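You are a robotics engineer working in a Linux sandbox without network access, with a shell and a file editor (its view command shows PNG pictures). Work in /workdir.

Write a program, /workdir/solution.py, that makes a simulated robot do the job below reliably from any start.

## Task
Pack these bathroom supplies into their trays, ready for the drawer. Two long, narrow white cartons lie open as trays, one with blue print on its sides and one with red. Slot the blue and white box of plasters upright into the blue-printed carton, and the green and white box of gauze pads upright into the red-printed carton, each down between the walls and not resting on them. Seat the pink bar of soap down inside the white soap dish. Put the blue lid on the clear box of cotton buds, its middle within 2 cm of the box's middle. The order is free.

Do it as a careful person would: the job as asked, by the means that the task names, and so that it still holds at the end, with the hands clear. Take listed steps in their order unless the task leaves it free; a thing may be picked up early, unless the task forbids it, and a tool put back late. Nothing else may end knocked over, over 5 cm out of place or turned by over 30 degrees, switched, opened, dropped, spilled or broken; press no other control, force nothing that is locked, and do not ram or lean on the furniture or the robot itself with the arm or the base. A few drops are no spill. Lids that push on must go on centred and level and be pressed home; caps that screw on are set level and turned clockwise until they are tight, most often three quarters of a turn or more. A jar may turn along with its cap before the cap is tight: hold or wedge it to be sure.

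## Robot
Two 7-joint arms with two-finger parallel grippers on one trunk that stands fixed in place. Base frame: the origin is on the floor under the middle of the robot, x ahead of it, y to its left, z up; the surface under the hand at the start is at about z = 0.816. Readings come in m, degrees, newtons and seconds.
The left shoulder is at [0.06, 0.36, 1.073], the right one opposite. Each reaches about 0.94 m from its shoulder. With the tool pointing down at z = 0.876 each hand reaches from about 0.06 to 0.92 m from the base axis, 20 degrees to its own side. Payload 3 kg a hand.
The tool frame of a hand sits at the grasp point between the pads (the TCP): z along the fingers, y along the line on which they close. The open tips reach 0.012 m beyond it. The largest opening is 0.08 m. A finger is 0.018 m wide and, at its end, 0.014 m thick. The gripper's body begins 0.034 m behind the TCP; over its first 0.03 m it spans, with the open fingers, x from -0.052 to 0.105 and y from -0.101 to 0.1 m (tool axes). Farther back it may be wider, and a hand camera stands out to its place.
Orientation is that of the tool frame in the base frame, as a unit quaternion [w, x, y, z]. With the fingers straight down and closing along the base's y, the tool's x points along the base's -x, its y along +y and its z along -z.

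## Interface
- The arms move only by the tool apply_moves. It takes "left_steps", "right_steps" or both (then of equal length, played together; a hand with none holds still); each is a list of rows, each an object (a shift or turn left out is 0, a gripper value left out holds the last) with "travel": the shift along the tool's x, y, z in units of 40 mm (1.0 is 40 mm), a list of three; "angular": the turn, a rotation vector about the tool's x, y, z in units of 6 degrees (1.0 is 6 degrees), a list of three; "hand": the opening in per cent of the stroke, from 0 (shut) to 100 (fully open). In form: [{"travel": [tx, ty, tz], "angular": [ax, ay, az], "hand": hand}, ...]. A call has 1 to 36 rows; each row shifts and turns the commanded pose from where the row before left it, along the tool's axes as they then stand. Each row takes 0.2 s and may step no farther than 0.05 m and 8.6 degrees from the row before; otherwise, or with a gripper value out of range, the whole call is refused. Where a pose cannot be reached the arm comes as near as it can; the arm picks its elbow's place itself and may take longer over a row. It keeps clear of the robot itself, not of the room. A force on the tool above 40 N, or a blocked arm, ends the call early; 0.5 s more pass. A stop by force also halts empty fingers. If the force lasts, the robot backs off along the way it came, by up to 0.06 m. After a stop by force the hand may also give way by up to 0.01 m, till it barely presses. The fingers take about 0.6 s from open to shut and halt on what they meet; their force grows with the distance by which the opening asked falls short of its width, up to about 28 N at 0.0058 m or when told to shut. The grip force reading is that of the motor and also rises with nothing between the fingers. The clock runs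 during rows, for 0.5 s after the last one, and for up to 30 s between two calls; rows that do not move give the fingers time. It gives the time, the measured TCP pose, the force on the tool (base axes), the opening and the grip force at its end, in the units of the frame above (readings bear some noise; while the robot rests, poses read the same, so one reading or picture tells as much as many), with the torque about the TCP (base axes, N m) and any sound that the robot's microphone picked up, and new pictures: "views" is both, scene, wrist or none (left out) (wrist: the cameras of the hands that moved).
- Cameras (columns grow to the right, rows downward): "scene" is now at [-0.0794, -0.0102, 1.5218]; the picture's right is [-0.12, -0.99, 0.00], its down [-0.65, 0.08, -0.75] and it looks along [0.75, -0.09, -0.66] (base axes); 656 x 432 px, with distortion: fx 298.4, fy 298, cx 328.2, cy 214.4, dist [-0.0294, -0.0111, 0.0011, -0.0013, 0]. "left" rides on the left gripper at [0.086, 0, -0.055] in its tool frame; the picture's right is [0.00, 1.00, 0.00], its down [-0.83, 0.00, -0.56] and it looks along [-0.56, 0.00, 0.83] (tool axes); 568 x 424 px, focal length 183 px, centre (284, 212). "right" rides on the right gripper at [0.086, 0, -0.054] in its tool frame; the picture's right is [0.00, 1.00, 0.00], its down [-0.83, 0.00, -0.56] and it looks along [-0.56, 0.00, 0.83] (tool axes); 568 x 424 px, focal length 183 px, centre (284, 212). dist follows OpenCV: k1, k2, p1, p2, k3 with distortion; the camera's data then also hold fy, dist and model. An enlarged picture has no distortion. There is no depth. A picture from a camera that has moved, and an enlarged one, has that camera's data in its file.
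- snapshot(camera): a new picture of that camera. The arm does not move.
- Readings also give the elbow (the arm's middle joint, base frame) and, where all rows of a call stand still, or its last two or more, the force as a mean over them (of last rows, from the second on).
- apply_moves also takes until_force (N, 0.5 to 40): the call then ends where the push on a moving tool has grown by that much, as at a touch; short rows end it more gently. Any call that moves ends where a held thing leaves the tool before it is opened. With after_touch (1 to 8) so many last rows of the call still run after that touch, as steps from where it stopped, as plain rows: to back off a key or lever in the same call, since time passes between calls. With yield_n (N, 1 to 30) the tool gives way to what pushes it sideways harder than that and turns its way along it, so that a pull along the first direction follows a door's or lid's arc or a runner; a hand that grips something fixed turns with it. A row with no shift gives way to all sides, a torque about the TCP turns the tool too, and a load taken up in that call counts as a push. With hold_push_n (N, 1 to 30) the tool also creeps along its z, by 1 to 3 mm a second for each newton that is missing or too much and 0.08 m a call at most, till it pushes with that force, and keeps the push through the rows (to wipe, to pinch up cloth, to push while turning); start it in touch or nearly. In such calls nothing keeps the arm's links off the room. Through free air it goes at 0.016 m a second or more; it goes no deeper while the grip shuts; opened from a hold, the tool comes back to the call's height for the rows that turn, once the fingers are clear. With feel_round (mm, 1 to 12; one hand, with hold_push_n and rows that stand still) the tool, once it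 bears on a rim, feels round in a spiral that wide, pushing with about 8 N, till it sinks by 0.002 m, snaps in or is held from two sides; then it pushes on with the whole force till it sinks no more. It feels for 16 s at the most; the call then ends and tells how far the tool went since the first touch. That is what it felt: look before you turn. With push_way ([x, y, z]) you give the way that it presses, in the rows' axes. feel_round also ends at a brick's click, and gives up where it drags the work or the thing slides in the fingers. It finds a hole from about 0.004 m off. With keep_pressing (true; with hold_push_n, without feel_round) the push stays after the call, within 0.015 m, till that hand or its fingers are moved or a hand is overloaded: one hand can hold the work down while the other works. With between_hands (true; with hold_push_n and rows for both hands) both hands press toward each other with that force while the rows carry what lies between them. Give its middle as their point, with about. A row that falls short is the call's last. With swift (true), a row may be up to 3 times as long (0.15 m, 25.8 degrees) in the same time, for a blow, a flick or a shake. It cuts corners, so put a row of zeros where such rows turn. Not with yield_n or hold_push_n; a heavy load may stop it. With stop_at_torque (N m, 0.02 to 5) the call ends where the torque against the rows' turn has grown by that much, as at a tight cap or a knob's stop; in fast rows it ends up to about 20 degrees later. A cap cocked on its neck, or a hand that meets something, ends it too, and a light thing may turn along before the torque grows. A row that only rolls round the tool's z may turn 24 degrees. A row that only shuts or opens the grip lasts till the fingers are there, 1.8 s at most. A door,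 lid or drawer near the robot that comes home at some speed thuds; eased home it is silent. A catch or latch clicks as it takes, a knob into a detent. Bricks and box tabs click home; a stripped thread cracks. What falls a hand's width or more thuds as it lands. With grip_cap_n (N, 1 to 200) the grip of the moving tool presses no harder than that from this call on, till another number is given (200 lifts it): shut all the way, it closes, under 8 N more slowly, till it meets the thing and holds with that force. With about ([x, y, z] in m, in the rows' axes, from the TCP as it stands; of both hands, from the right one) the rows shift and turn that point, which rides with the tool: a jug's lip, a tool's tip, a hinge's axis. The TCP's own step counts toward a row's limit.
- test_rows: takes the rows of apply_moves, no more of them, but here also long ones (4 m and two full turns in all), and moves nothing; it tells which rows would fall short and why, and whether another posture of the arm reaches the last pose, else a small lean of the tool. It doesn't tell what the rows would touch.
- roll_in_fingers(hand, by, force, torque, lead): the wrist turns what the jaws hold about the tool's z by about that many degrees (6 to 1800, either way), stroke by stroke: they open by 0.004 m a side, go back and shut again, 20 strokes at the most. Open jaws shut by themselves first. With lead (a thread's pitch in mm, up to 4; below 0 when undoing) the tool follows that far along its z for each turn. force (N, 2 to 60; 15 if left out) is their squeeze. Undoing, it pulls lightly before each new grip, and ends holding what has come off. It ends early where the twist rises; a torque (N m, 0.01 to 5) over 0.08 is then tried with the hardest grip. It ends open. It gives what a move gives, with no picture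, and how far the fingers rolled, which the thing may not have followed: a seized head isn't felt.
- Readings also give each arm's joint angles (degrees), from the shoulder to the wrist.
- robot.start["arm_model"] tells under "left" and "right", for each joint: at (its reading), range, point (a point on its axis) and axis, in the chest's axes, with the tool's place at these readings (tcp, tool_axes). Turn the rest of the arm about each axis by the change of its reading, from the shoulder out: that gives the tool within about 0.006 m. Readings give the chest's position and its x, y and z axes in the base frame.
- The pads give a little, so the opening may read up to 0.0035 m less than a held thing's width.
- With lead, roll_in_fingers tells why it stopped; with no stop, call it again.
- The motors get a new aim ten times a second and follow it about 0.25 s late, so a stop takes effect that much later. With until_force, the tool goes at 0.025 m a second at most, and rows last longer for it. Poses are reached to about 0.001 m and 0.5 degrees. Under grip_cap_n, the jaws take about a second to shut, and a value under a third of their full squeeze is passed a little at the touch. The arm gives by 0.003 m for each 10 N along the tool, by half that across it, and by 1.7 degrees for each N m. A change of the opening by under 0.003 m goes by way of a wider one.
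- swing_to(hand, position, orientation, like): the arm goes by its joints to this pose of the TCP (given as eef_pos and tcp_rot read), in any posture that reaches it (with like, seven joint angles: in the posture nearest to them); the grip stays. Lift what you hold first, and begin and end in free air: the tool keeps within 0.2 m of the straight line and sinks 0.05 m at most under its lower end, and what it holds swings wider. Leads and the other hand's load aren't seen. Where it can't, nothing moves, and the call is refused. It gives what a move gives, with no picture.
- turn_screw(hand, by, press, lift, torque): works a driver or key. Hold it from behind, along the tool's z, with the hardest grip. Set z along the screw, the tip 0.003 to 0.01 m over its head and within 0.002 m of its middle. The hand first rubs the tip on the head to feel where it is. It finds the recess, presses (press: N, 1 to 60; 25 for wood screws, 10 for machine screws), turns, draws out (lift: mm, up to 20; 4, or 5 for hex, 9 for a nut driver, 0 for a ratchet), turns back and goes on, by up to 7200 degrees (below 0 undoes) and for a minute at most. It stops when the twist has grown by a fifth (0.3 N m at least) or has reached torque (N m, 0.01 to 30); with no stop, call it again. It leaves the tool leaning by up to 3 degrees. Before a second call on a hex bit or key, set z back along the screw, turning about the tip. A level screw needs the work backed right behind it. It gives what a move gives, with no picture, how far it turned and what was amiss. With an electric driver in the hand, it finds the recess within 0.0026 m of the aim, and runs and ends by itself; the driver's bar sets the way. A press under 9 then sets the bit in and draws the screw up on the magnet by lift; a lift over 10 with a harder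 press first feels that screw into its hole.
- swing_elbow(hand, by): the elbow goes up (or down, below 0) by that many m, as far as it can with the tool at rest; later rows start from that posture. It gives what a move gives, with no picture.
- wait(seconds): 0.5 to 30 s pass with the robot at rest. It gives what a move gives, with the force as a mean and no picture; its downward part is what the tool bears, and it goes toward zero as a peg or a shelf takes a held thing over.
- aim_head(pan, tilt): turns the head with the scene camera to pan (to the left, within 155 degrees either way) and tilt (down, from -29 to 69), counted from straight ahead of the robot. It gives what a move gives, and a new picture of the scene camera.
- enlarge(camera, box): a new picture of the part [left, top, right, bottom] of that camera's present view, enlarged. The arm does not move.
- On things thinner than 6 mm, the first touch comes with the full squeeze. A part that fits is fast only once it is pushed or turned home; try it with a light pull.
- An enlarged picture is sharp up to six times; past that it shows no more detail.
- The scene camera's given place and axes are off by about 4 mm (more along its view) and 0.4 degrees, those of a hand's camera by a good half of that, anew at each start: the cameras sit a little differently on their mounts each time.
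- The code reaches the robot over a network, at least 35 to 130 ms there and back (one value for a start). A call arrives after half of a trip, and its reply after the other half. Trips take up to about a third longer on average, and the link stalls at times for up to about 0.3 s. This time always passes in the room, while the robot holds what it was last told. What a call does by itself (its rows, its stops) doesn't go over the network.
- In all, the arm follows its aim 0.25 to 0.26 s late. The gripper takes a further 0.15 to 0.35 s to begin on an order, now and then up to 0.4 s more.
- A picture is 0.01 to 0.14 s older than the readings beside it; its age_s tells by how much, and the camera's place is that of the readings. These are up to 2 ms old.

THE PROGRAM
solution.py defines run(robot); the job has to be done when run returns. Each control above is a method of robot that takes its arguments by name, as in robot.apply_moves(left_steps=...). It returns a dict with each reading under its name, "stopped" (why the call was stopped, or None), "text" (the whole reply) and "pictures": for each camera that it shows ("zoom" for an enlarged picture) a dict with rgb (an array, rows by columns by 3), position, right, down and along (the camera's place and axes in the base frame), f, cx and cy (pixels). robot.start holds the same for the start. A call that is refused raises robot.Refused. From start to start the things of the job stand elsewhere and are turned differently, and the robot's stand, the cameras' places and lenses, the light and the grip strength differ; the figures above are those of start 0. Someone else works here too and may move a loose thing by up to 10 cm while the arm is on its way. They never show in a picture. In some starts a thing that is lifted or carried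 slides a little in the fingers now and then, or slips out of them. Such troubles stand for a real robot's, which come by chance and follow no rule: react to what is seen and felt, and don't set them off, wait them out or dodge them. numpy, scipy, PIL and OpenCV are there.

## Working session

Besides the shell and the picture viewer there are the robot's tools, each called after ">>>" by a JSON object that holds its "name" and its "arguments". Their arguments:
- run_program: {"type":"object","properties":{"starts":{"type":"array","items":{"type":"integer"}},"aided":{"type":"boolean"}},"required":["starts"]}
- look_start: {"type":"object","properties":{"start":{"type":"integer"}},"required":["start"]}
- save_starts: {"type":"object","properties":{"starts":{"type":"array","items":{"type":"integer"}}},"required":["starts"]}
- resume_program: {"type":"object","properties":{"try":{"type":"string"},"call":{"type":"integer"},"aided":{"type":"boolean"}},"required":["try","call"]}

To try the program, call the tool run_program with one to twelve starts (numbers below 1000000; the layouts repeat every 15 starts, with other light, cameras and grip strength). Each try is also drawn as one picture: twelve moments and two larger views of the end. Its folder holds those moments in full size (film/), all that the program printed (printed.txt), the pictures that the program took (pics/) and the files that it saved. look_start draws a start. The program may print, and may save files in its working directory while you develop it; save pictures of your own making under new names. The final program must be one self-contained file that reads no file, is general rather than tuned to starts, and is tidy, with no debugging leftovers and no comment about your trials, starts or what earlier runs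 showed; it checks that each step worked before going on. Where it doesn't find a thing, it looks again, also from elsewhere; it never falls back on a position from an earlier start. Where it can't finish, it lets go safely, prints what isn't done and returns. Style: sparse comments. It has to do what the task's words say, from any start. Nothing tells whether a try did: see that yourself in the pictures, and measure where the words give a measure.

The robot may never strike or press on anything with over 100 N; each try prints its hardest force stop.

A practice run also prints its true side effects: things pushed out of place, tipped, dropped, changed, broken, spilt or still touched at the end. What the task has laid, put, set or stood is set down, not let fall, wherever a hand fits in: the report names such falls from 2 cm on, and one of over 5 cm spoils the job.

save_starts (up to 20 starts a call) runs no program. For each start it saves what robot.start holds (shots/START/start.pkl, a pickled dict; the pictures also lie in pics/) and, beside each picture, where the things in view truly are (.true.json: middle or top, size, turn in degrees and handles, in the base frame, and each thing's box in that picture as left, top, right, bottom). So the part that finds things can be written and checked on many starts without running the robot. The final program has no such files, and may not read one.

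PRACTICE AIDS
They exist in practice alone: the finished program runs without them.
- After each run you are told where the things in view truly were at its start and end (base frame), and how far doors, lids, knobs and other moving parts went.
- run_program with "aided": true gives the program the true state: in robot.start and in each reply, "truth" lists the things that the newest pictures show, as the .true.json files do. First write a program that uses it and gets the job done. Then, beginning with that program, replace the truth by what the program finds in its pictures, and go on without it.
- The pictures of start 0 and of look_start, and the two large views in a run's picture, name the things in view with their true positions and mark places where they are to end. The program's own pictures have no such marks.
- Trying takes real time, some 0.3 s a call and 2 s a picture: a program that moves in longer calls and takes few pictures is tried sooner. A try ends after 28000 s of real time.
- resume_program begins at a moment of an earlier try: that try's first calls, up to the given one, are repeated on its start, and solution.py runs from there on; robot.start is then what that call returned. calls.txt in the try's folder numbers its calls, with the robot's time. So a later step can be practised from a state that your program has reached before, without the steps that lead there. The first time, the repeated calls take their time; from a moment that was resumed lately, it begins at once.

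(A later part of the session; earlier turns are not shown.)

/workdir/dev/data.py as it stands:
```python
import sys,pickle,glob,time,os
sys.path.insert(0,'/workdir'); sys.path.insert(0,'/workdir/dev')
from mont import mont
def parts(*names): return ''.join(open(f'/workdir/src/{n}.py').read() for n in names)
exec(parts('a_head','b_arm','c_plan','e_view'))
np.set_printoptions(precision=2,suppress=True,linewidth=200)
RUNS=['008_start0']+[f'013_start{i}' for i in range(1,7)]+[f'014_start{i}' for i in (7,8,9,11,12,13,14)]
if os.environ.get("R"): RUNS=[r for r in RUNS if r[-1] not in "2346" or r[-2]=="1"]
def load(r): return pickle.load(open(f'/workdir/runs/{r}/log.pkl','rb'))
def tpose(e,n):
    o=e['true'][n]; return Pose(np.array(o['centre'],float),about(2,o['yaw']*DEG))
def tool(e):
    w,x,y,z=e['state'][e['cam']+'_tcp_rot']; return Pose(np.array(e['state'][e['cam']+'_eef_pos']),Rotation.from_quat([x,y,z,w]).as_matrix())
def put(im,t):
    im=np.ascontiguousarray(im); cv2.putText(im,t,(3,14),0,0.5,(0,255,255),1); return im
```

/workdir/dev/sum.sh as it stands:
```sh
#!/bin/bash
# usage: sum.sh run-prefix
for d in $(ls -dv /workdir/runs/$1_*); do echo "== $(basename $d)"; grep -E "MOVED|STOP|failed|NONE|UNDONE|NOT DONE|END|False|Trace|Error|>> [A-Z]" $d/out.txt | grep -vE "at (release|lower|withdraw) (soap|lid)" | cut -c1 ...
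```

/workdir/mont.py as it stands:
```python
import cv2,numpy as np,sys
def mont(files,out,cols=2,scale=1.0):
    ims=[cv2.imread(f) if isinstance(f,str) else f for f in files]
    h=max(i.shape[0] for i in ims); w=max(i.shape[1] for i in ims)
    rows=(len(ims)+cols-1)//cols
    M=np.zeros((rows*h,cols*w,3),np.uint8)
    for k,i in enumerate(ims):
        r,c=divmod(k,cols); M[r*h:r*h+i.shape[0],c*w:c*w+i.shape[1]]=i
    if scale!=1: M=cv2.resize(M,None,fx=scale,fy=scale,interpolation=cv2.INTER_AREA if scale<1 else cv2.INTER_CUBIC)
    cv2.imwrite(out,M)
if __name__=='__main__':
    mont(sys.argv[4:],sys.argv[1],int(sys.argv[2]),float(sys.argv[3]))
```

>>> {"name": "run_program", "arguments": {"starts": [8,9,10], "aided": true}}

```text
start 8: the program ran to its end; ended at 391 s after 217 calls; force stops 0; side effects: none; picture: runs/027_start8/film.png
truly, at the start (base frame, m): box of plasters middle [0.407, 0.23, 0.868], turned -79.0 degrees; toothpaste box top [0.475, 0.087, 0.819], turned 95.0 degrees; box of gauze pads middle [0.373, 0.109, 0.868], turned -44.0 degrees; toothpaste box top [0.455, -0.211, 0.819], turned -75.0 degrees; bar of soap middle [0.714, -0.139, 0.831], turned -25.0 degrees; soap dish top [0.844, -0.018, 0.826], turned -84.0 degrees; cotton bud box lid middle [0.398, -0.42, 0.822], turned -90.0 degrees; cotton bud box middle [0.36, -0.08, 0.829], turned -90.0 degrees; toothbrush middle [0.58, 0.15, 0.824], turned -95.0 degrees; toothbrush middle [0.65, 0.16, 0.824], turned -86.0 degrees; toothbrush button middle [0.735, -0.23, 0.906], slid to -0.0 (shut 0.0, open 0.002); electric toothbrush middle [0.75, -0.23, 0.923], turned -90.0 degrees; tumbler middle [0.78, 0.23, 0.862], turned -90.0 degrees; toothpaste box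 middle [0.475, 0.087, 0.835], turned 95.0 degrees; hairbrush middle [0.596, -0.36, 0.836], turned -96.0 degrees; toothpaste box middle [0.455, -0.211, 0.835], turned -75.0 degrees
truly, at the end (base frame, m): box of plasters middle [0.473, 0.089, 0.871], turned -85.0 degrees; toothpaste box top [0.475, 0.087, 0.819], turned 95.0 degrees; box of gauze pads middle [0.455, -0.211, 0.871], turned -75.0 degrees; toothpaste box top [0.455, -0.211, 0.819], turned -75.0 degrees; bar of soap middle [0.843, -0.017, 0.84], turned -90.0 degrees; soap dish top [0.844, -0.018, 0.826], turned -84.0 degrees; cotton bud box lid middle [0.358, -0.082, 0.84], turned -90.0 degrees; cotton bud box middle [0.358, -0.081, 0.829], turned -90.0 degrees
truly, parts that move: toothbrush button slides from 0 (shut) to 2 (open) mm: -0 at the start, -0 to -0 on the way, -0 at the end; hair dryer switch slides from 0 (shut) to 16 (open) mm: 0 at the start, 0 to 0 on the way, 0 at the end; top supply drawer slides from 0 (shut) to 400 (open) mm: 0 at the start, 0 to 0 on the way, 0 at the end
soap -> dish: done
lid -> bud box: done
gauze -> red carton: done
plasters -> blue carton: done

start 9: the program ran to its end; ended at 474 s after 252 calls; force stops 0; side effects: none; picture: runs/027_start9/film.png
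truly, at the start (base frame, m): box of plasters middle [0.391, 0.255, 0.868], turned 157.0 degrees; toothpaste box top [0.47, 0.13, 0.819], turned -90.0 degrees; box of gauze pads middle [0.372, 0.157, 0.868], turned -113.0 degrees; toothpaste box top [0.47, -0.15, 0.819], turned -90.0 degrees; bar of soap middle [0.702, 0.022, 0.831], turned -171.0 degrees; soap dish top [0.86, -0.099, 0.826], turned 0.0 degrees; cotton bud box lid middle [0.316, -0.232, 0.822], turned -90.0 degrees; cotton bud box middle [0.351, -0.04, 0.829], turned -88.0 degrees; toothbrush button middle [0.735, -0.18, 0.906], slid to -0.0 (shut 0.0, open 0.002); electric toothbrush middle [0.75, -0.18, 0.923], turned -90.0 degrees; comb middle [0.59, -0.05, 0.818], turned -83.0 degrees; toothpaste box middle [0.47, -0.15, 0.835], turned -90.0 degrees; toothbrush middle [0.58, 0.2, 0.824], turned -95.0 degrees; hairbrush middle [0.596, -0.31, 0.836], turned -96.0 degrees; toothbrush middle [0.65, 0.21, 0.824], turned -86.0 degrees; cotton bud middle [0.374, -0.039, 0.822], turned -88.0 degrees
truly, at the end (base frame, m): box of plasters middle [0.472, 0.131, 0.871], turned 90.0 degrees; toothpaste box top [0.47, 0.13, 0.819], turned -90.0 degrees; box of gauze pads middle [0.467, -0.147, 0.871], turned -90.0 degrees; toothpaste box top [0.47, -0.15, 0.819], turned -90.0 degrees; bar of soap middle [0.857, -0.099, 0.84], turned -177.0 degrees; soap dish top [0.86, -0.099, 0.826], turned 0.0 degrees; cotton bud box lid middle [0.358, -0.038, 0.84], turned -88.0 degrees; cotton bud box middle [0.357, -0.038, 0.829], turned -88.0 degrees; small plastic bowl middle [0.625, -0.665, 0.852], turned -90.0 degrees
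truly, parts that move: toothbrush button slides from 0 (shut) to 2 (open) mm: -0 at the start, -0 to -0 on the way, -0 at the end; hair dryer switch slides from 0 (shut) to 16 (open) mm: 0 at the start, 0 to 0 on the way, 0 at the end; top supply drawer slides from 0 (shut) to 400 (open) mm: 0 at the start, 0 to 0 on the way, 0 at the end; top toiletry drawer slides from 0 (shut) to 400 (open) mm: 0 at the start, 0 to 0 on the way, 0 at the end
The soap: the right hand did not arrive (stopped in row 7 (right hand): the held thing left the tool; the commanded pose is now the measured one).
The plasters: the right hand did not arrive (stopped in row 8 (right hand): the held thing left the tool; the commanded pose is now the measured one).
soap -> dish: done
lid -> bud box: done
gauze -> red carton: done
plasters -> blue carton: done

start 10: the program ran to its end; ended at 465 s after 252 calls; force stops 0; side effects: none; picture: runs/027_start10/film.png
truly, at the start (base frame, m): box of plasters middle [0.324, 0.204, 0.868], turned 94.0 degrees; toothpaste box top [0.42, 0.03, 0.819], turned -90.0 degrees; box of gauze pads middle [0.309, 0.064, 0.868], turned 119.0 degrees; toothpaste box top [0.42, -0.25, 0.819], turned -90.0 degrees; bar of soap middle [0.646, -0.146, 0.831], turned -7.0 degrees; soap dish top [0.775, -0.265, 0.826], turned 87.0 degrees; cotton bud box lid middle [0.318, -0.535, 0.822], turned -90.0 degrees; cotton bud box middle [0.31, -0.13, 0.829], turned -90.0 degrees; lid middle [0.92, 0.12, 1.017], turned -100.0 degrees; tumbler middle [0.73, 0.18, 0.862], turned -90.0 degrees; toothbrush button middle [0.685, -0.28, 0.906], slid to -0.0 (shut 0.0, open 0.002); toothbrush pot middle [0.77, 0.05, 0.866], turned -90.0 degrees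; toothbrush middle [0.6, 0.11, 0.824], turned -86.0 degrees; hairbrush middle [0.546, -0.41, 0.836], turned -96.0 degrees; electric toothbrush middle [0.7, -0.28, 0.923], turned -90.0 degrees; toothbrush middle [0.53, 0.1, 0.824], turned -95.0 degrees
truly, at the end (base frame, m): box of plasters middle [0.42, 0.031, 0.871], turned 89.0 degrees; toothpaste box top [0.42, 0.03, 0.819], turned -90.0 degrees; box of gauze pads middle [0.421, -0.248, 0.871], turned 90.0 degrees; toothpaste box top [0.42, -0.25, 0.819], turned -90.0 degrees; bar of soap middle [0.774, -0.262, 0.84], turned -94.0 degrees; soap dish top [0.775, -0.265, 0.826], turned 87.0 degrees; cotton bud box lid middle [0.309, -0.125, 0.84], turned 90.0 degrees; cotton bud box middle [0.309, -0.126, 0.829], turned -90.0 degrees; hairbrush middle [0.546, -0.41, 0.836], turned -96.0 degrees; small plastic bowl middle [0.575, -0.765, 0.852], turned -90.0 degrees
truly, parts that move: toothbrush button slides from 0 (shut) to 2 (open) mm: -0 at the start, -0 to -0 on the way, -0 at the end; hair dryer switch slides from 0 (shut) to 16 (open) mm: 0 at the start, 0 to 0 on the way, 0 at the end; top supply drawer slides from 0 (shut) to 400 (open) mm: 0 at the start, 0 to 0 on the way, 0 at the end; wipes pack lid turns from 0 (shut) to 125 (open) degrees: -0 at the start, -0 to -0 on the way, -0 at the end
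The soap: it is not where it was.
soap -> dish: done
lid -> bud box: done
gauze -> red carton: done
plasters -> blue carton: done
```

```bash
cd /workdir; cat runs/027_start9/out.txt | cut -c1-200; dev/sum.sh 027
```

```text
  cal [ 0.1 -2.2  0.8  2.3 -0.3 -0.7] 0.8156 532
  cal [ 1.3  0.6 -0.9 -1.3 -1.8 -0.2] 0.8164 487
  calibrate #11 c21 table 0.8160 
  inspect #19 c31 plasters [391. 256. 869.] err [ 0.7 -0.6  0.5] -0.6 tilt 0/0 best 0.87 | 0.87/1.00 0.87/1.00
  inspect #21 c35 gauze [372. 157. 869.] err [-0.3 -0.3  0.5] 0.2 tilt 0/0 best 0.82 | 0.82/1.00 0.81/1.00
  inspect #22 c37 blue carton [470. 130. 835.]  best 0.75 | 0.65/1.00 0.59/1.00
  inspect #23 c40 red carton [ 468. -149.  835.]  best 0.57 | 0.48/1.00 0.46/1.00
  inspect #24 c42 bud box [351. -41. 829.] err [1.4 0.2 0. ] -0.1 tilt 0/0 best 0.89 | 0.65/1.00 0.66/1.00
  inspect #26 c46 lid [ 315. -232.  822.] err [-0.1 -0.7  0. ] -0.1 tilt 0/0 best 0.81 | 0.80/1.00 0.79/1.00
  inspect #28 c50 soap [702.  22. 831.] err [0.5 0.  0. ] 0.1 tilt 0/0 best 0.73 | 0.72/1.00 0.72/1.00
  inspect #29 c52 dish [858. -99. 828.] err [-1.8  0.1  0. ] -0.2 tilt 0/0 best 0.69 | 0.20/1.00 0.28/1.00
  scan #39 c72 wall 1.046 44137 
  plan #39 c72 PLAN soap right cost 4.2 gap 29 grasp [12.6 -0.   1. ] tilt [-7.2 -1.6] creep [0. 0.] 
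  track #40 c76 err [ 1.3 -0.3  0. ] -0.6 tilt 0/0 0.73/1.00
  track #41 c78 err [ 1.4 -0.2  0. ] -0.4 tilt 0/0 0.71/1.00
  pick #42 c82 w 0.054 t 135.5 0.60/0.69
  check_hold #43 c83 err [ 2.   0.1 -2.7] 0.6 tilt 4/0 held [ 8.4 -0.4 11.5] 0.48/0.69 0.58/0.72
   STOP carry soap call 84 stopped in row 7 (right hand): the held thing left the tool; the commanded pose is now the measured one
>> The soap: the right hand did not arrive (stopped in row 7 (right hand): the held thing left the tool; the commanded pose is now the measured one).
  inspect #45 c93 soap [700.  26. 831.] err [0.4 0.4 0. ] -1.1 tilt 0/11 best 0.73 | 0.72/1.00 0.71/1.00
  inspect #46 c95 dish [858. -99. 828.] err [-1.6  0.1  0. ] 0.1 tilt 0/0 best 0.72 | 0.33/1.00 0.31/1.00
  verify #46 c95 soap UNDONE t 159.1 
  plan #46 c95 PLAN soap right cost 4.0 gap 27 grasp [-14.8  -0.5   3.4] tilt [-7.1 -0.5] creep [0. 0.] 
  track #47 c99 err [0.6 0.1 0. ] -1.4 tilt 0/11 0.71/1.00
  track #48 c101 err [1.3 0.3 0. ] -1.4 tilt 0/11 0.69/1.00
  pick #49 c105 w 0.0544 t 181.4 0.44/0.63
  check_hold #50 c106 err [ 1.5  0.1 -7.4] 2.1 tilt 12/11 held [-5.1  0.2 14.3] 0.38/0.63 0.46/0.75
  check_hold #51 c108 err [ 1.5 -0.4 -6.7] 1.7 tilt 12/11 held [-5.1  0.2 14.3] 0.51/0.77 0.52/0.77
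  check_hold #52 c110 err [-3.5  1.5 -8. ] -1.1 tilt 9/18 held [-8.5 -0.  18.2] 0.45/0.77 0.53/0.72
  check_home #53 c111  0.73/0.72
  lower #53 c113 True miss [-0.5 -0.4 -0.6] 
   MOVED soap [0.855, -0.094, 0.858] -179.0 -> [0.857, -0.099, 0.84] -177.0 0 at release soap 196.4
  inspect #55 c122 soap [857. -98. 840.] err [-0.  -0.6  0. ] -0.4 tilt 0/0 best 0.73 | 0.72/1.00 0.71/1.00
  inspect #56 c124 dish [858. -99. 828.] err [-2.  -0.3  0. ] 0.3 tilt 0/0 best 0.93 | 0.47/0.80 0.44/0.80
  verify #56 c124 soap DONE t 214.7 
  plan #56 c124 PLAN lid left cost 0.6 gap 31 grasp [-0.8  0.   0. ] tilt [0. 0.] creep [0. 0.] 
  track #57 c129 err [0.1 0.4 0. ] -0.3 tilt 0/0 0.80/1.00
  track #58 c131 err [0.2 0.4 0. ] -0.3 tilt 0/0 0.79/1.00
  pick #59 c135 w 0.0703 t 237.7 0.76/0.73
  check_hold #60 c136 err [ 0.7 -0.2  0.1] -0.3 tilt 0/0 held [0.1 0.  7.9] 0.75/0.72 0.78/0.73
  check_hold #61 c138 err [ 0.6 -0.5  0.9] -0.3 tilt 0/1 held [0.1 0.  7.9] 0.78/0.72 0.79/0.73
  check_hold #62 c140 err [ 0.3 -0.4  0.4] -0.2 tilt 0/1 held [0.1 0.  7.9] 0.79/0.73 0.79/0.73
  check_home #63 c141  0.74/0.30
   MOVED bud box [0.351, -0.04, 0.829] -88.0 -> [0.353, -0.038, 0.829] -88.0 0 at lower lid 251.2
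  lower #63 c144 True miss [2.6 3.1 0.6] 
   MOVED lid [0.354, -0.038, 0.84] -88.0 -> [0.358, -0.038, 0.84] -88.0 0 at release lid 254.3
   MOVED bud box [0.353, -0.038, 0.829] -88.0 -> [0.357, -0.038, 0.829] -88.0 0 at release lid 254.3
  inspect #65 c153 lid [358. -38. 840.] err [-0.5 -0.4  0. ] -0.0 tilt 0/0 best 0.83 | 0.82/1.00 0.81/1.00
  verify #65 c153 lid DONE t 269.7 
  plan #65 c153 PLAN gauze right cost 0.7 gap 40 grasp [0.1 0.  0. ] tilt [0. 0.] creep [ 49.7 -84.4] 
  track #66 c157 err [ 0.6 -0.9  0.5] 0.4 tilt 0/0 0.81/1.00
  track #67 c159 err [ 1.  -0.6  0.5] 0.4 tilt 0/0 0.76/1.00
  pick #68 c163 w 0.0253 t 294.3 0.33/0.87
  check_hold #69 c164 err [1.3 0.3 0.2] 0.2 tilt 0/1 held [-0.   0.  31.5] 0.93/0.87 0.95/0.87
  check_hold #70 c166 err [ 1.1  0.3 -0.2] 0.2 tilt 1/1 held [-0.   0.  31.5] 0.36/0.87 0.41/0.87
  check_hold #71 c168 err [1.2 0.1 0. ] 0.4 tilt 0/1 held [-0.   0.  31.5] 0.35/0.87 0.38/0.87
  check_home #72 c169  0.90/0.34
  lower #72 c171 True miss [-0.3  0.8  0.4] 
  inspect #74 c180 gauze [ 466. -147.  872.] err [-0.3 -0.7  0.5] -0.4 tilt 0/0 best 0.85 | 0.83/1.00 0.83/1.00
  inspect #75 c182 red carton [ 470. -149.  835.] err [-1.4 -0.5  0. ] -0.9 tilt 0/0 best 0.70 | 0.28/0.75 0.50/0.54
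  verify #75 c182 gauze DONE t 332.6 
  plan #75 c182 PLAN plasters right cost 0.6 gap 50 grasp [0.1 0.  0. ] tilt [0. 0.] creep [40.7 14.5] 
  track #76 c186 err [0.5 0.2 0.5] -0.2 tilt 0/0 0.83/1.00
  track #77 c188 err [0.4 0.  0.5] -0.3 tilt 0/0 0.82/1.00
  pick #78 c192 w 0.0251 t 356.6 0.53/0.97
  check_hold #79 c193 err [ 0.7 -0.1 -0.4] -0.3 tilt 0/1 held [-0.   0.  31.5] 0.90/0.89 0.93/0.89
   STOP carry plasters call 194 stopped in row 8 (right hand): the held thing left the tool; the commanded pose is now the measured one
>> The plasters: the right hand did not arrive (stopped in row 8 (right hand): the held thing left the tool; the commanded pose is now the measured one).
  inspect #81 c203 plasters [431. 271. 869.] err [ 0.5 -0.9  0.5] -0.2 tilt 0/0 best 0.86 | 0.86/1.00 0.85/1.00
  inspect #82 c205 blue carton [471. 130. 835.] err [0.3 0.6 0. ] -0.3 tilt 0/0 best 0.79 | 0.67/0.98 0.70/1.00
  verify #82 c205 plasters UNDONE t 384.6 
  plan #82 c205 PLAN plasters left cost 0.4 gap 50 grasp [-0.  0.  0.] tilt [0. 0.] creep [ 3.3 -5.1] 
  track #83 c209 err [-0.8 -1.2  0.5] -0.0 tilt 0/0 0.84/1.00
  track #84 c211 err [-0.8 -1.5  0.5] -0.0 tilt 0/0 0.83/1.00
  pick #85 c215 w 0.0251 t 409.1 0.67/0.79
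  check_hold #86 c216 err [-0.3  0.4  1.3] -0.1 tilt 0/0 held [ 0.   0.  31.5] 0.91/0.79 0.95/0.79
  check_hold #87 c218 err [-0.1  0.1  1. ] -0.0 tilt 0/0 held [ 0.   0.  31.5] 0.91/0.79 0.94/0.79
  check_hold #88 c220 err [-0.1  0.2  1.4] 0.4 tilt 0/0 held [ 0.   0.  31.5] 0.88/0.79 0.92/0.79
  check_home #89 c221  0.61/0.31
  lower #89 c223 True miss [ 0.8 -0.2  1. ] 
  inspect #91 c232 plasters [472. 132. 872.] err [0.7 0.4 0.5] -0.7 tilt 0/0 best 0.86 | 0.86/1.00 0.86/1.00
  inspect #92 c234 blue carton [471. 130. 835.] err [0.1 0.8 0. ] -0.4 tilt 0/0 best 0.84 | 0.51/0.54 0.61/0.55
  verify #92 c234 plasters DONE t 445.4 
  inspect #94 c239 lid [358. -37. 840.] err [-0.5 -0.3  0. ] -0.0 tilt 0/0 best 0.83 | 0.83/1.00 0.82/1.00
  verify #94 c239 lid DONE t 454.1 
  inspect #96 c243 gauze [ 466. -146.  872.] err [-0.6 -0.6  0.5] -0.2 tilt 0/0 best 0.85 | 0.85/1.00 0.84/1.00
  inspect #97 c245 red carton [ 470. -149.  835.] err [-1.4 -0.5  0. ] -1.0 tilt 0/0 best 0.69 | 0.30/0.75 0.49/0.54
  verify #97 c245 gauze DONE t 465.0 
  inspect #99 c249 soap [857. -99. 840.] err [ 0.  -0.4  0. ] -0.7 tilt 0/0 best 0.73 | 0.73/1.00 0.71/1.00
  inspect #100 c251 dish [858. -99. 828.] err [-1.8 -0.4  0. ] -0.1 tilt 0/0 best 0.93 | 0.45/0.80 0.47/0.81
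  verify #100 c251 soap DONE t 471.6 
>> soap -> dish: done
>> lid -> bud box: done
>> gauze -> red carton: done
>> plasters -> blue carton: done
END t 474.4 cpu 113 pics 101 calls 252
== 027_start8
  lower #65 c148 False miss [-1.2  0.4 36.5] 
  lower #67 c153 False miss [-0.4  0.6 36.5] 
END t 391.3 cpu 97 pics 91 calls 217
== 027_start9
   STOP carry soap call 84 stopped in row 7 (right hand): the held thing left the tool; the commanded pose is now the measured one
>> The soap: the right hand did not arrive (stopped in row 7 (right hand): the held thing left the tool; the commanded pose is now the measured one).
  verify #46 c95 soap UNDONE t 159.1 
   STOP carry plasters call 194 stopped in row 8 (right hand): the held thing left the tool; the commanded pose is now the measured one
>> The plasters: the right hand did not arrive (stopped in row 8 (right hand): the held thing left the tool; the commanded pose is now the measured one).
  verify #82 c205 plasters UNDONE t 384.6 
END t 474.4 cpu 113 pics 101 calls 252
== 027_start10
  inspect #23 c40 red carton NONE  best 0.51 | 0.41/1.00 0.42/1.00
  inspect #27 c48 lid NONE  best 0.28 | 0.25/0.76 0.23/1.00
  inspect #31 c57 lid NONE  best 0.30 | 0.30/1.00 0.25/1.00
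  inspect #33 c61 lid NONE  best 0.41 | 0.41/1.00 0.23/1.00
   MOVED soap [0.646, -0.146, 0.831] -7.0 -> [0.63, -0.207, 0.831] -12.0 0 at pick soap 186.3
  track failed #54 call 110: it is not where it was ['0.01/1.00']
  pick failed #54 call 110: it is not where it was ['0.01/1.00']
>> The soap: it is not where it was.
  verify #57 c120 soap UNDONE t 204.3 
END t 465.1 cpu 100 pics 105 calls 252
```

```bash
cd /workdir && sed -n 1,22p runs/027_start10/out.txt | cut -c1-200; echo; sed -n 4,12p runs/027_start8/out.txt | cut -c1-200; grep -n -B12 -A12 "lower #65" runs/027_start8/out.txt | cut -c1-200; cat dev/vlog.py dev/base.py dev/t18.py
```

```text
  cal [ 1.8  0.2 -0.2  3.1 -4.4  5.6] 0.8152 523
  cal [-0.6  0.7 -2.5  2.9  0.6 -2.2] 0.8158 516
  calibrate #11 c21 table 0.8155 
  inspect #19 c31 plasters [325. 204. 868.] err [ 0.1 -1.1  0. ] -0.6 tilt 0/0 best 0.87 | 0.87/1.00 0.87/1.00
  inspect #21 c35 gauze [310.  64. 868.] err [-0.4 -1.   0. ] 0.4 tilt 0/0 best 0.85 | 0.83/1.00 0.81/1.00
  inspect #22 c38 blue carton [422.  30. 835.]  best 0.78 | 0.68/1.00 0.61/1.00
  inspect #23 c40 red carton NONE  best 0.51 | 0.41/1.00 0.42/1.00
  inspect #24 c42 red carton [ 421. -249.  835.]  best 0.71 | 0.61/1.00 0.59/1.00
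  inspect #25 c44 bud box [ 312. -129.  829.] err [-1.3  2.1 -0.5] 0.3 tilt 0/0 best 0.93 | 0.68/1.00 0.68/1.00
  inspect #27 c48 lid NONE  best 0.28 | 0.25/0.76 0.23/1.00
  inspect #31 c57 lid NONE  best 0.30 | 0.30/1.00 0.25/1.00
  inspect #33 c61 lid NONE  best 0.41 | 0.41/1.00 0.23/1.00
  inspect #40 c80 lid [ 319. -535.  822.] err [-0.4  1.3 -0.5] -0.2 tilt 0/0 best 0.81 | 0.80/1.00 0.79/1.00
  inspect #42 c84 soap [ 647. -146.  831.] err [ 1.4  0.2 -0.5] -0.2 tilt 0/0 best 0.75 | 0.74/1.00 0.73/1.00
  inspect #43 c86 dish [ 776. -265.  828.] err [ 0.2 -0.6 -0.5] -0.6 tilt 0/0 best 0.65 | 0.26/1.00 0.27/1.00
  scan #53 c106 wall 1.000 43635 
  plan #53 c106 PLAN soap right cost 6.6 gap 21 grasp [25.5 -0.4  1.8] tilt [-3.3  1.5] creep [0. 0.] 
   MOVED soap [0.646, -0.146, 0.831] -7.0 -> [0.63, -0.207, 0.831] -12.0 0 at pick soap 186.3
  track failed #54 call 110: it is not where it was ['0.01/1.00']
  pick failed #54 call 110: it is not where it was ['0.01/1.00']
>> The soap: it is not where it was.
  inspect #56 c118 soap [ 632. -206.  832.] err [1.6 0.9 0.9] 0.0 tilt 8/0 best 0.76 | 0.76/1.00 0.25/1.00

  inspect #19 c31 plasters [406. 230. 869.] err [-0.3 -0.8  0.5] -0.2 tilt 0/0 best 0.87 | 0.86/1.00 0.86/1.00
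  inspect #21 c35 gauze [372. 110. 869.] err [-1.2 -0.3  0.5] 0.5 tilt 0/0 best 0.83 | 0.83/1.00 0.83/1.00
  inspect #22 c37 blue carton [474.  87. 835.]  best 0.71 | 0.61/1.00 0.60/1.00
  inspect #23 c40 red carton [ 453. -210.  835.]  best 0.60 | 0.52/1.00 0.51/1.00
  inspect #24 c42 bud box [360. -79. 829.] err [-0.7  0.2  0. ] 0.0 tilt 0/0 best 0.88 | 0.66/1.00 0.57/1.00
  inspect #26 c46 lid [ 397. -420.  822.] err [-0.2 -1.2  0. ] 0.1 tilt 0/0 best 0.81 | 0.81/1.00 0.80/1.00
  inspect #28 c50 soap [ 713. -139.  831.] err [-1.  -0.7  0. ] -0.3 tilt 0/0 best 0.73 | 0.73/1.00 0.72/1.00
  inspect #29 c52 dish [842. -18. 828.] err [-0.5 -1.5  0. ] -0.5 tilt 0/0 best 0.71 | 0.38/1.00 0.32/1.00
  scan #39 c72 wall 1.046 42137 
33-  check_home #56 c117  0.85/0.30
34-  lower #56 c120 True miss [-1.8 -2.1 -1.3] 
35-  inspect #58 c129 lid [357. -82. 840.] err [-0.1 -1.1  0. ] 0.2 tilt 0/0 best 0.83 | 0.82/1.00 0.82/1.00
36-  verify #58 c129 lid DONE t 225.5 
37-  plan #58 c129 PLAN gauze left cost 1.3 gap 25 grasp [6.1 0.  0. ] tilt [0. 0.] creep [  55.7 -100. ] 
38-  track #59 c134 err [-1.1  0.4  0.5] 0.4 tilt 0/0 0.83/1.00
39-  track #60 c136 err [-0.9  0.3  0.5] 0.4 tilt 0/0 0.82/1.00
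40-  pick #61 c140 w 0.0254 t 252.0 0.69/0.81
41-  check_hold #62 c141 err [-0.2 -0.3  1.1] 0.1 tilt 0/0 held [-3.4  0.  31.3] 0.91/0.78 0.94/0.78
42-  check_hold #63 c143 err [-0.3  0.   1.2] 0.0 tilt 1/1 held [-3.4  0.  31.3] 0.87/0.78 0.92/0.78
43-  check_hold #64 c145 err [0.1 0.1 1.3] 0.1 tilt 0/0 held [-3.4  0.  31.3] 0.86/0.78 0.91/0.78
44-  check_home #65 c146  0.69/0.34
45:  lower #65 c148 False miss [-1.2  0.4 36.5] 
46-  check_hold #66 c150 err [0.  0.1 1.6] 0.1 tilt 0/0 held [-3.4  0.  31.3] 0.83/0.78 0.91/0.78
47-  check_home #67 c151  0.65/0.34
48-  lower #67 c153 False miss [-0.4  0.6 36.5] 
49-  check_hold #68 c155 err [-0.   0.2  1.5] 0.2 tilt 0/0 held [-3.4  0.  31.3] 0.81/0.78 0.91/0.78
50-  check_home #69 c156  0.68/0.34
51-  lower #69 c158 True miss [-0.3 -0.6  1.3] 
52-  inspect #71 c167 gauze [ 454. -212.  872.] err [ 0.2 -1.6  0.5] -0.2 tilt 0/0 best 0.82 | 0.82/1.00 0.81/1.00
53-  inspect #72 c169 red carton [ 454. -210.  835.] err [-1.6 -0.5  0. ] -1.1 tilt 0/0 best 0.60 | 0.32/0.75 0.43/0.54
54-  verify #72 c169 gauze DONE t 301.4 
55-  plan #72 c169 PLAN plasters left cost 0.4 gap 50 grasp [-0.2  0.   0. ] tilt [0. 0.] creep [41.9  1. ] 
56-  track #73 c174 err [-0.2  0.   0.5] -0.2 tilt 0/0 0.83/1.00
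57-  track #74 c176 err [-0.  -0.1  0.5] -0.1 tilt 0/0 0.80/1.00
import sys,pickle; sys.path.insert(0,'.')
from mont import mont
import cv2
L=pickle.load(open(sys.argv[1]+'/log.pkl','rb'))
if len(sys.argv)<3:
    for i,e in enumerate(L): print(i,e['tag'],end=' | ')
else:
    ims=[]
    for i in sys.argv[4:]:
        e=L[int(i)]; im=e['pic']['rgb'][...,::-1].copy(); cv2.putText(im,f"{i} {e['tag']}",(3,14),0,0.5,(0,255,255)); ims.append(im)
    mont(ims,'view/a.png',int(sys.argv[2]),float(sys.argv[3]))
import numpy as np, cv2, pickle, time
from scipy.spatial.transform import Rotation as Rot

def rotv(v): return Rot.from_rotvec(v).as_matrix()
def logr(R): return Rot.from_matrix(R).as_rotvec()
def quat2R(q): return Rot.from_quat([q[1],q[2],q[3],q[0]]).as_matrix()
def R2quat(R):
    x,y,z,w=Rot.from_matrix(R).as_quat(); return [float(w),float(x),float(y),float(z)]
def down(yaw,pitch=0,roll=0):
    # yaw (deg): direction of the tool's x in the base frame
    return rotv([0,0,np.radians(yaw)])@np.diag([1.,-1,-1])@rotv([0,np.radians(pitch),0])@rotv([np.radians(roll),0,0])

class Bot:
    def __init__(s,robot):
        s.r=robot; s.last=dict(robot.start); s.log=[]; s.truth=robot.start.get('truth')
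    def upd(s,rep,tag=''):
        s.last.update({k:v for k,v in rep.items()})
        if rep.get('truth'): s.truth=rep['truth']
        if rep.get('stopped'): print('STOP',tag,rep['stopped'])
        return rep
    def pose(s,h): return np.array(s.last[h+'_eef_pos']),quat2R(s.last[h+'_tcp_rot'])
    def q(s,h): return np.array(s.last[h+'_joint angles'])
    def rows(s,h,p,R,step=0.04,turn=7):
        p0,R0=s.pose(h); R=R0 if R is None else R
        w=logr(R0.T@R); d=np.array(p)-p0
        n=max(1,int(np.ceil(max(np.linalg.norm(d)/step,np.degrees(np.linalg.norm(w))/turn))))
        return [dict(travel=((R0@rotv(w*i/n)).T@d/n/0.04).tolist(),angular=(np.degrees(w)/n/6).tolist()) for i in range(n)]
    def move(s,h,p,R=None,step=0.04,turn=7,hand=None,**kw):
        rows=s.rows(h,p,R,step,turn)
        if hand is not None: rows[0]['hand']=hand
        for i in range(0,len(rows),36):
            rep=s.upd(s.r.apply_moves(**{h+'_steps':rows[i:i+36]},**kw),'move')
            if rep['stopped']: break
        return rep
    def grip(s,h,v,**kw): return s.upd(s.r.apply_moves(**{h+'_steps':[{'hand':v}]},**kw))
    def swing(s,h,p,R,like=None):
        kw={} if like is None else dict(like=[float(v) for v in like])
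        return s.upd(s.r.swing_to(hand=h,position=[float(v) for v in p],orientation=R2quat(R),**kw))
    def keep(s,tag,pic):
        s.log.append(dict(tag=tag,pic=pic,state={k:v for k,v in s.last.items() if k not in('pictures','text','arm_model','truth')},truth=s.truth)); return pic
    def snap(s,cam,tag=''):
        return s.keep(tag,s.upd(s.r.snapshot(camera=cam))['pictures'][cam])
    def zoom(s,cam,box,tag=''):
        return s.keep(tag,s.upd(s.r.enlarge(camera=cam,box=[int(v) for v in box]))['pictures']['zoom'])
    def save(s): pickle.dump(s.log,open('log.pkl','wb'))
    def show(s,h,tag=''):
        print(tag,s.last['time'],s.last[h+'_eef_pos'],s.last[h+'_tcp_rot'],s.last[h+'_joint angles'],s.last[h+'_elbow'],'F',s.last[h+'_force'],'w',s.last[h+'_grip_width'],s.last[h+'_finger_force'])
# replay two-view inspections offline
exec(open('/workdir/dev/t1.py').read().split("if __name__")[0]); exec(parts('g_look'))
R={}
for r in sorted(glob.glob('runs/'+sys.argv[1]+'_*')):
    L=load(r[5:])
    for i,(a,b) in enumerate(zip(L,L[1:])):
        k,_,n=a['tag'].partition(' ')
        if k!='inspect' or b['tag']!=a['tag'] or n not in STYLE or n not in a['true'] or a['true'][n]['centre'][2]<0.8: continue
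        if len(sys.argv)>2 and n not in sys.argv[2]: continue
        lo=Lookout(None,rng); lo.things={m:Pose(*p) for m,p in a['things'].items()}; t=tpose(a,n)
        if np.linalg.norm((t.p-tool(a).p)[:2])>0.3 or abs(tool(a).p[1]-t.p[1])>0.06: continue
        V=[lo.masked(View(e['pic'],e['fix']).without([place(tool(e),h) for h in hand_hulls(0.08)]),n) for e in (a,b)]
        g=lo.settled(n,t); t0=time.time(); f=search(n,V[0],g.p,0.035,rng)[0]
        free=fit_freely(n,[f.pose,search(n,V[1],f.pose.p,0.025,rng)[0].pose],V,rng)
        lev=refine(n,lo.settled(n,f.pose),V,level_freedom(0.006,3),rng)
        R.setdefault((n,bool(lo.over_home(n,t))),[]).append([lev.score,free.score-lev.score,np.linalg.norm((lev.pose.p-t.p)[:2])*1e3,(free.pose.p-t.p)[2]*1e3,tilt_of(free.pose)/DEG,time.time()-t0])
for k,a in sorted(R.items()): print(k,len(a),'level, free-level, err, dz, tilt, t: min',np.min(a,0),'max',np.max(a,0))
```

```bash
cd /workdir && cat dev/t1.py | head -40; python3 dev/vlog.py runs/027_start10 3 0.9 23 24 14 26 32 39; python3 dev/vlog.py runs/027_start10 | cut -c1-900
```

```text
exec(open('/workdir/dev/data.py').read()); exec(parts('f_find'))
rng=np.random.default_rng(0)
def err(n,p,t):
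    d=(p.p-t.p)@t.R*1e3; return np.r_[d[:2],wrap(heading(p.R)-heading(t.R),2*np.pi if n in BOXES else np.pi)/DEG]
def mk(e,n,held=None):
    v=View(e['pic'],e['fix'])
    if e['cam']!='scene': v.hide([place(tool(e),h) for h in hand_hulls(e['state'][e['cam']+'_grip_width'])])
    v.hide([outline(b,tpose(e,b),0.003) for b in BOXES if b!=n and b!=held and n not in BOXES and b in e['true']])
    if held: v.hide([outline(held,tpose(e,held),0.003)])
    return v
if __name__=='__main__':
  kinds=sys.argv[1].split(','); names=sys.argv[2].split(',') if len(sys.argv)>2 else list(SIZE); R={}
  for r in RUNS:
    for i,e in enumerate(load(r)):
        kind,_,n=e['tag'].partition(' ')
        if kind not in kinds or n not in names: continue
        t=tpose(e,n); held={h:k for k,h in HOME.items()}[n] if kind=='drop' else None
        v=mk(e,n,held); t0=time.time()
        if kind in('above','final'): F=search(n,v,t.p+[0.013,-0.011,0],0.05,rng)
        else: F=[refine(n,nudged(t,np.array([0.002,-0.002,0,0,0,2*DEG])),[v],level_freedom(0.005,5),rng)]
        far=[f.score for f in F[1:] if np.linalg.norm(f.pose.p-F[0].pose.p)>0.01]
        R.setdefault((kind,n),[]).append(np.r_[err(n,F[0].pose,t),F[0].score,F[0].share,max(far+[0]),time.time()-t0,RUNS.index(r),i])
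  for k,a in R.items():
    a=np.array(a); print(k,'mean',a[:,:3].mean(0),'sd',a[:,:3].std(0),'max',np.abs(a[:,:3]).max(0),'score %.2f..%.2f share %.2f rival %.2f t %.1f'%(a[:,3].min(),a[:,3].max(),a[:,4].min(),a[:,5].max(),a[:,6].mean()))
    if os.environ.get('V'): print(a)
0 calibrate | 1 calibrate | 2 calibrate | 3 calibrate | 4 calibrate | 5 calibrate | 6 calibrate | 7 calibrate | 8 calibrate | 9 calibrate | 10 calibrate | 11 calibrate | 12 survey | 13 survey | 14 survey | 15 survey | 16 survey | 17 survey | 18 inspect plasters | 19 inspect plasters | 20 inspect gauze | 21 inspect gauze | 22 inspect blue carton | 23 inspect red carton | 24 inspect red carton | 25 inspect bud box | 26 inspect lid | 27 inspect lid | 28 look_round lid | 29 look_round lid | 30 inspect lid | 31 inspect lid | 32 inspect lid | 33 inspect lid | 34 look_round lid | 35 look_round lid | 36 look_round lid | 37 look_round lid | 38 look_round lid | 39 inspect lid | 40 inspect lid | 41 inspect soap | 42 inspect soap | 43 inspect dish | 44 scan | 45 scan | 46 scan | 47 scan | 48 scan | 49 scan | 50 scan | 51 scan | 52 scan | 53 scan | 54 track soap | 55 inspect soap | 56 inspect soap | 
```

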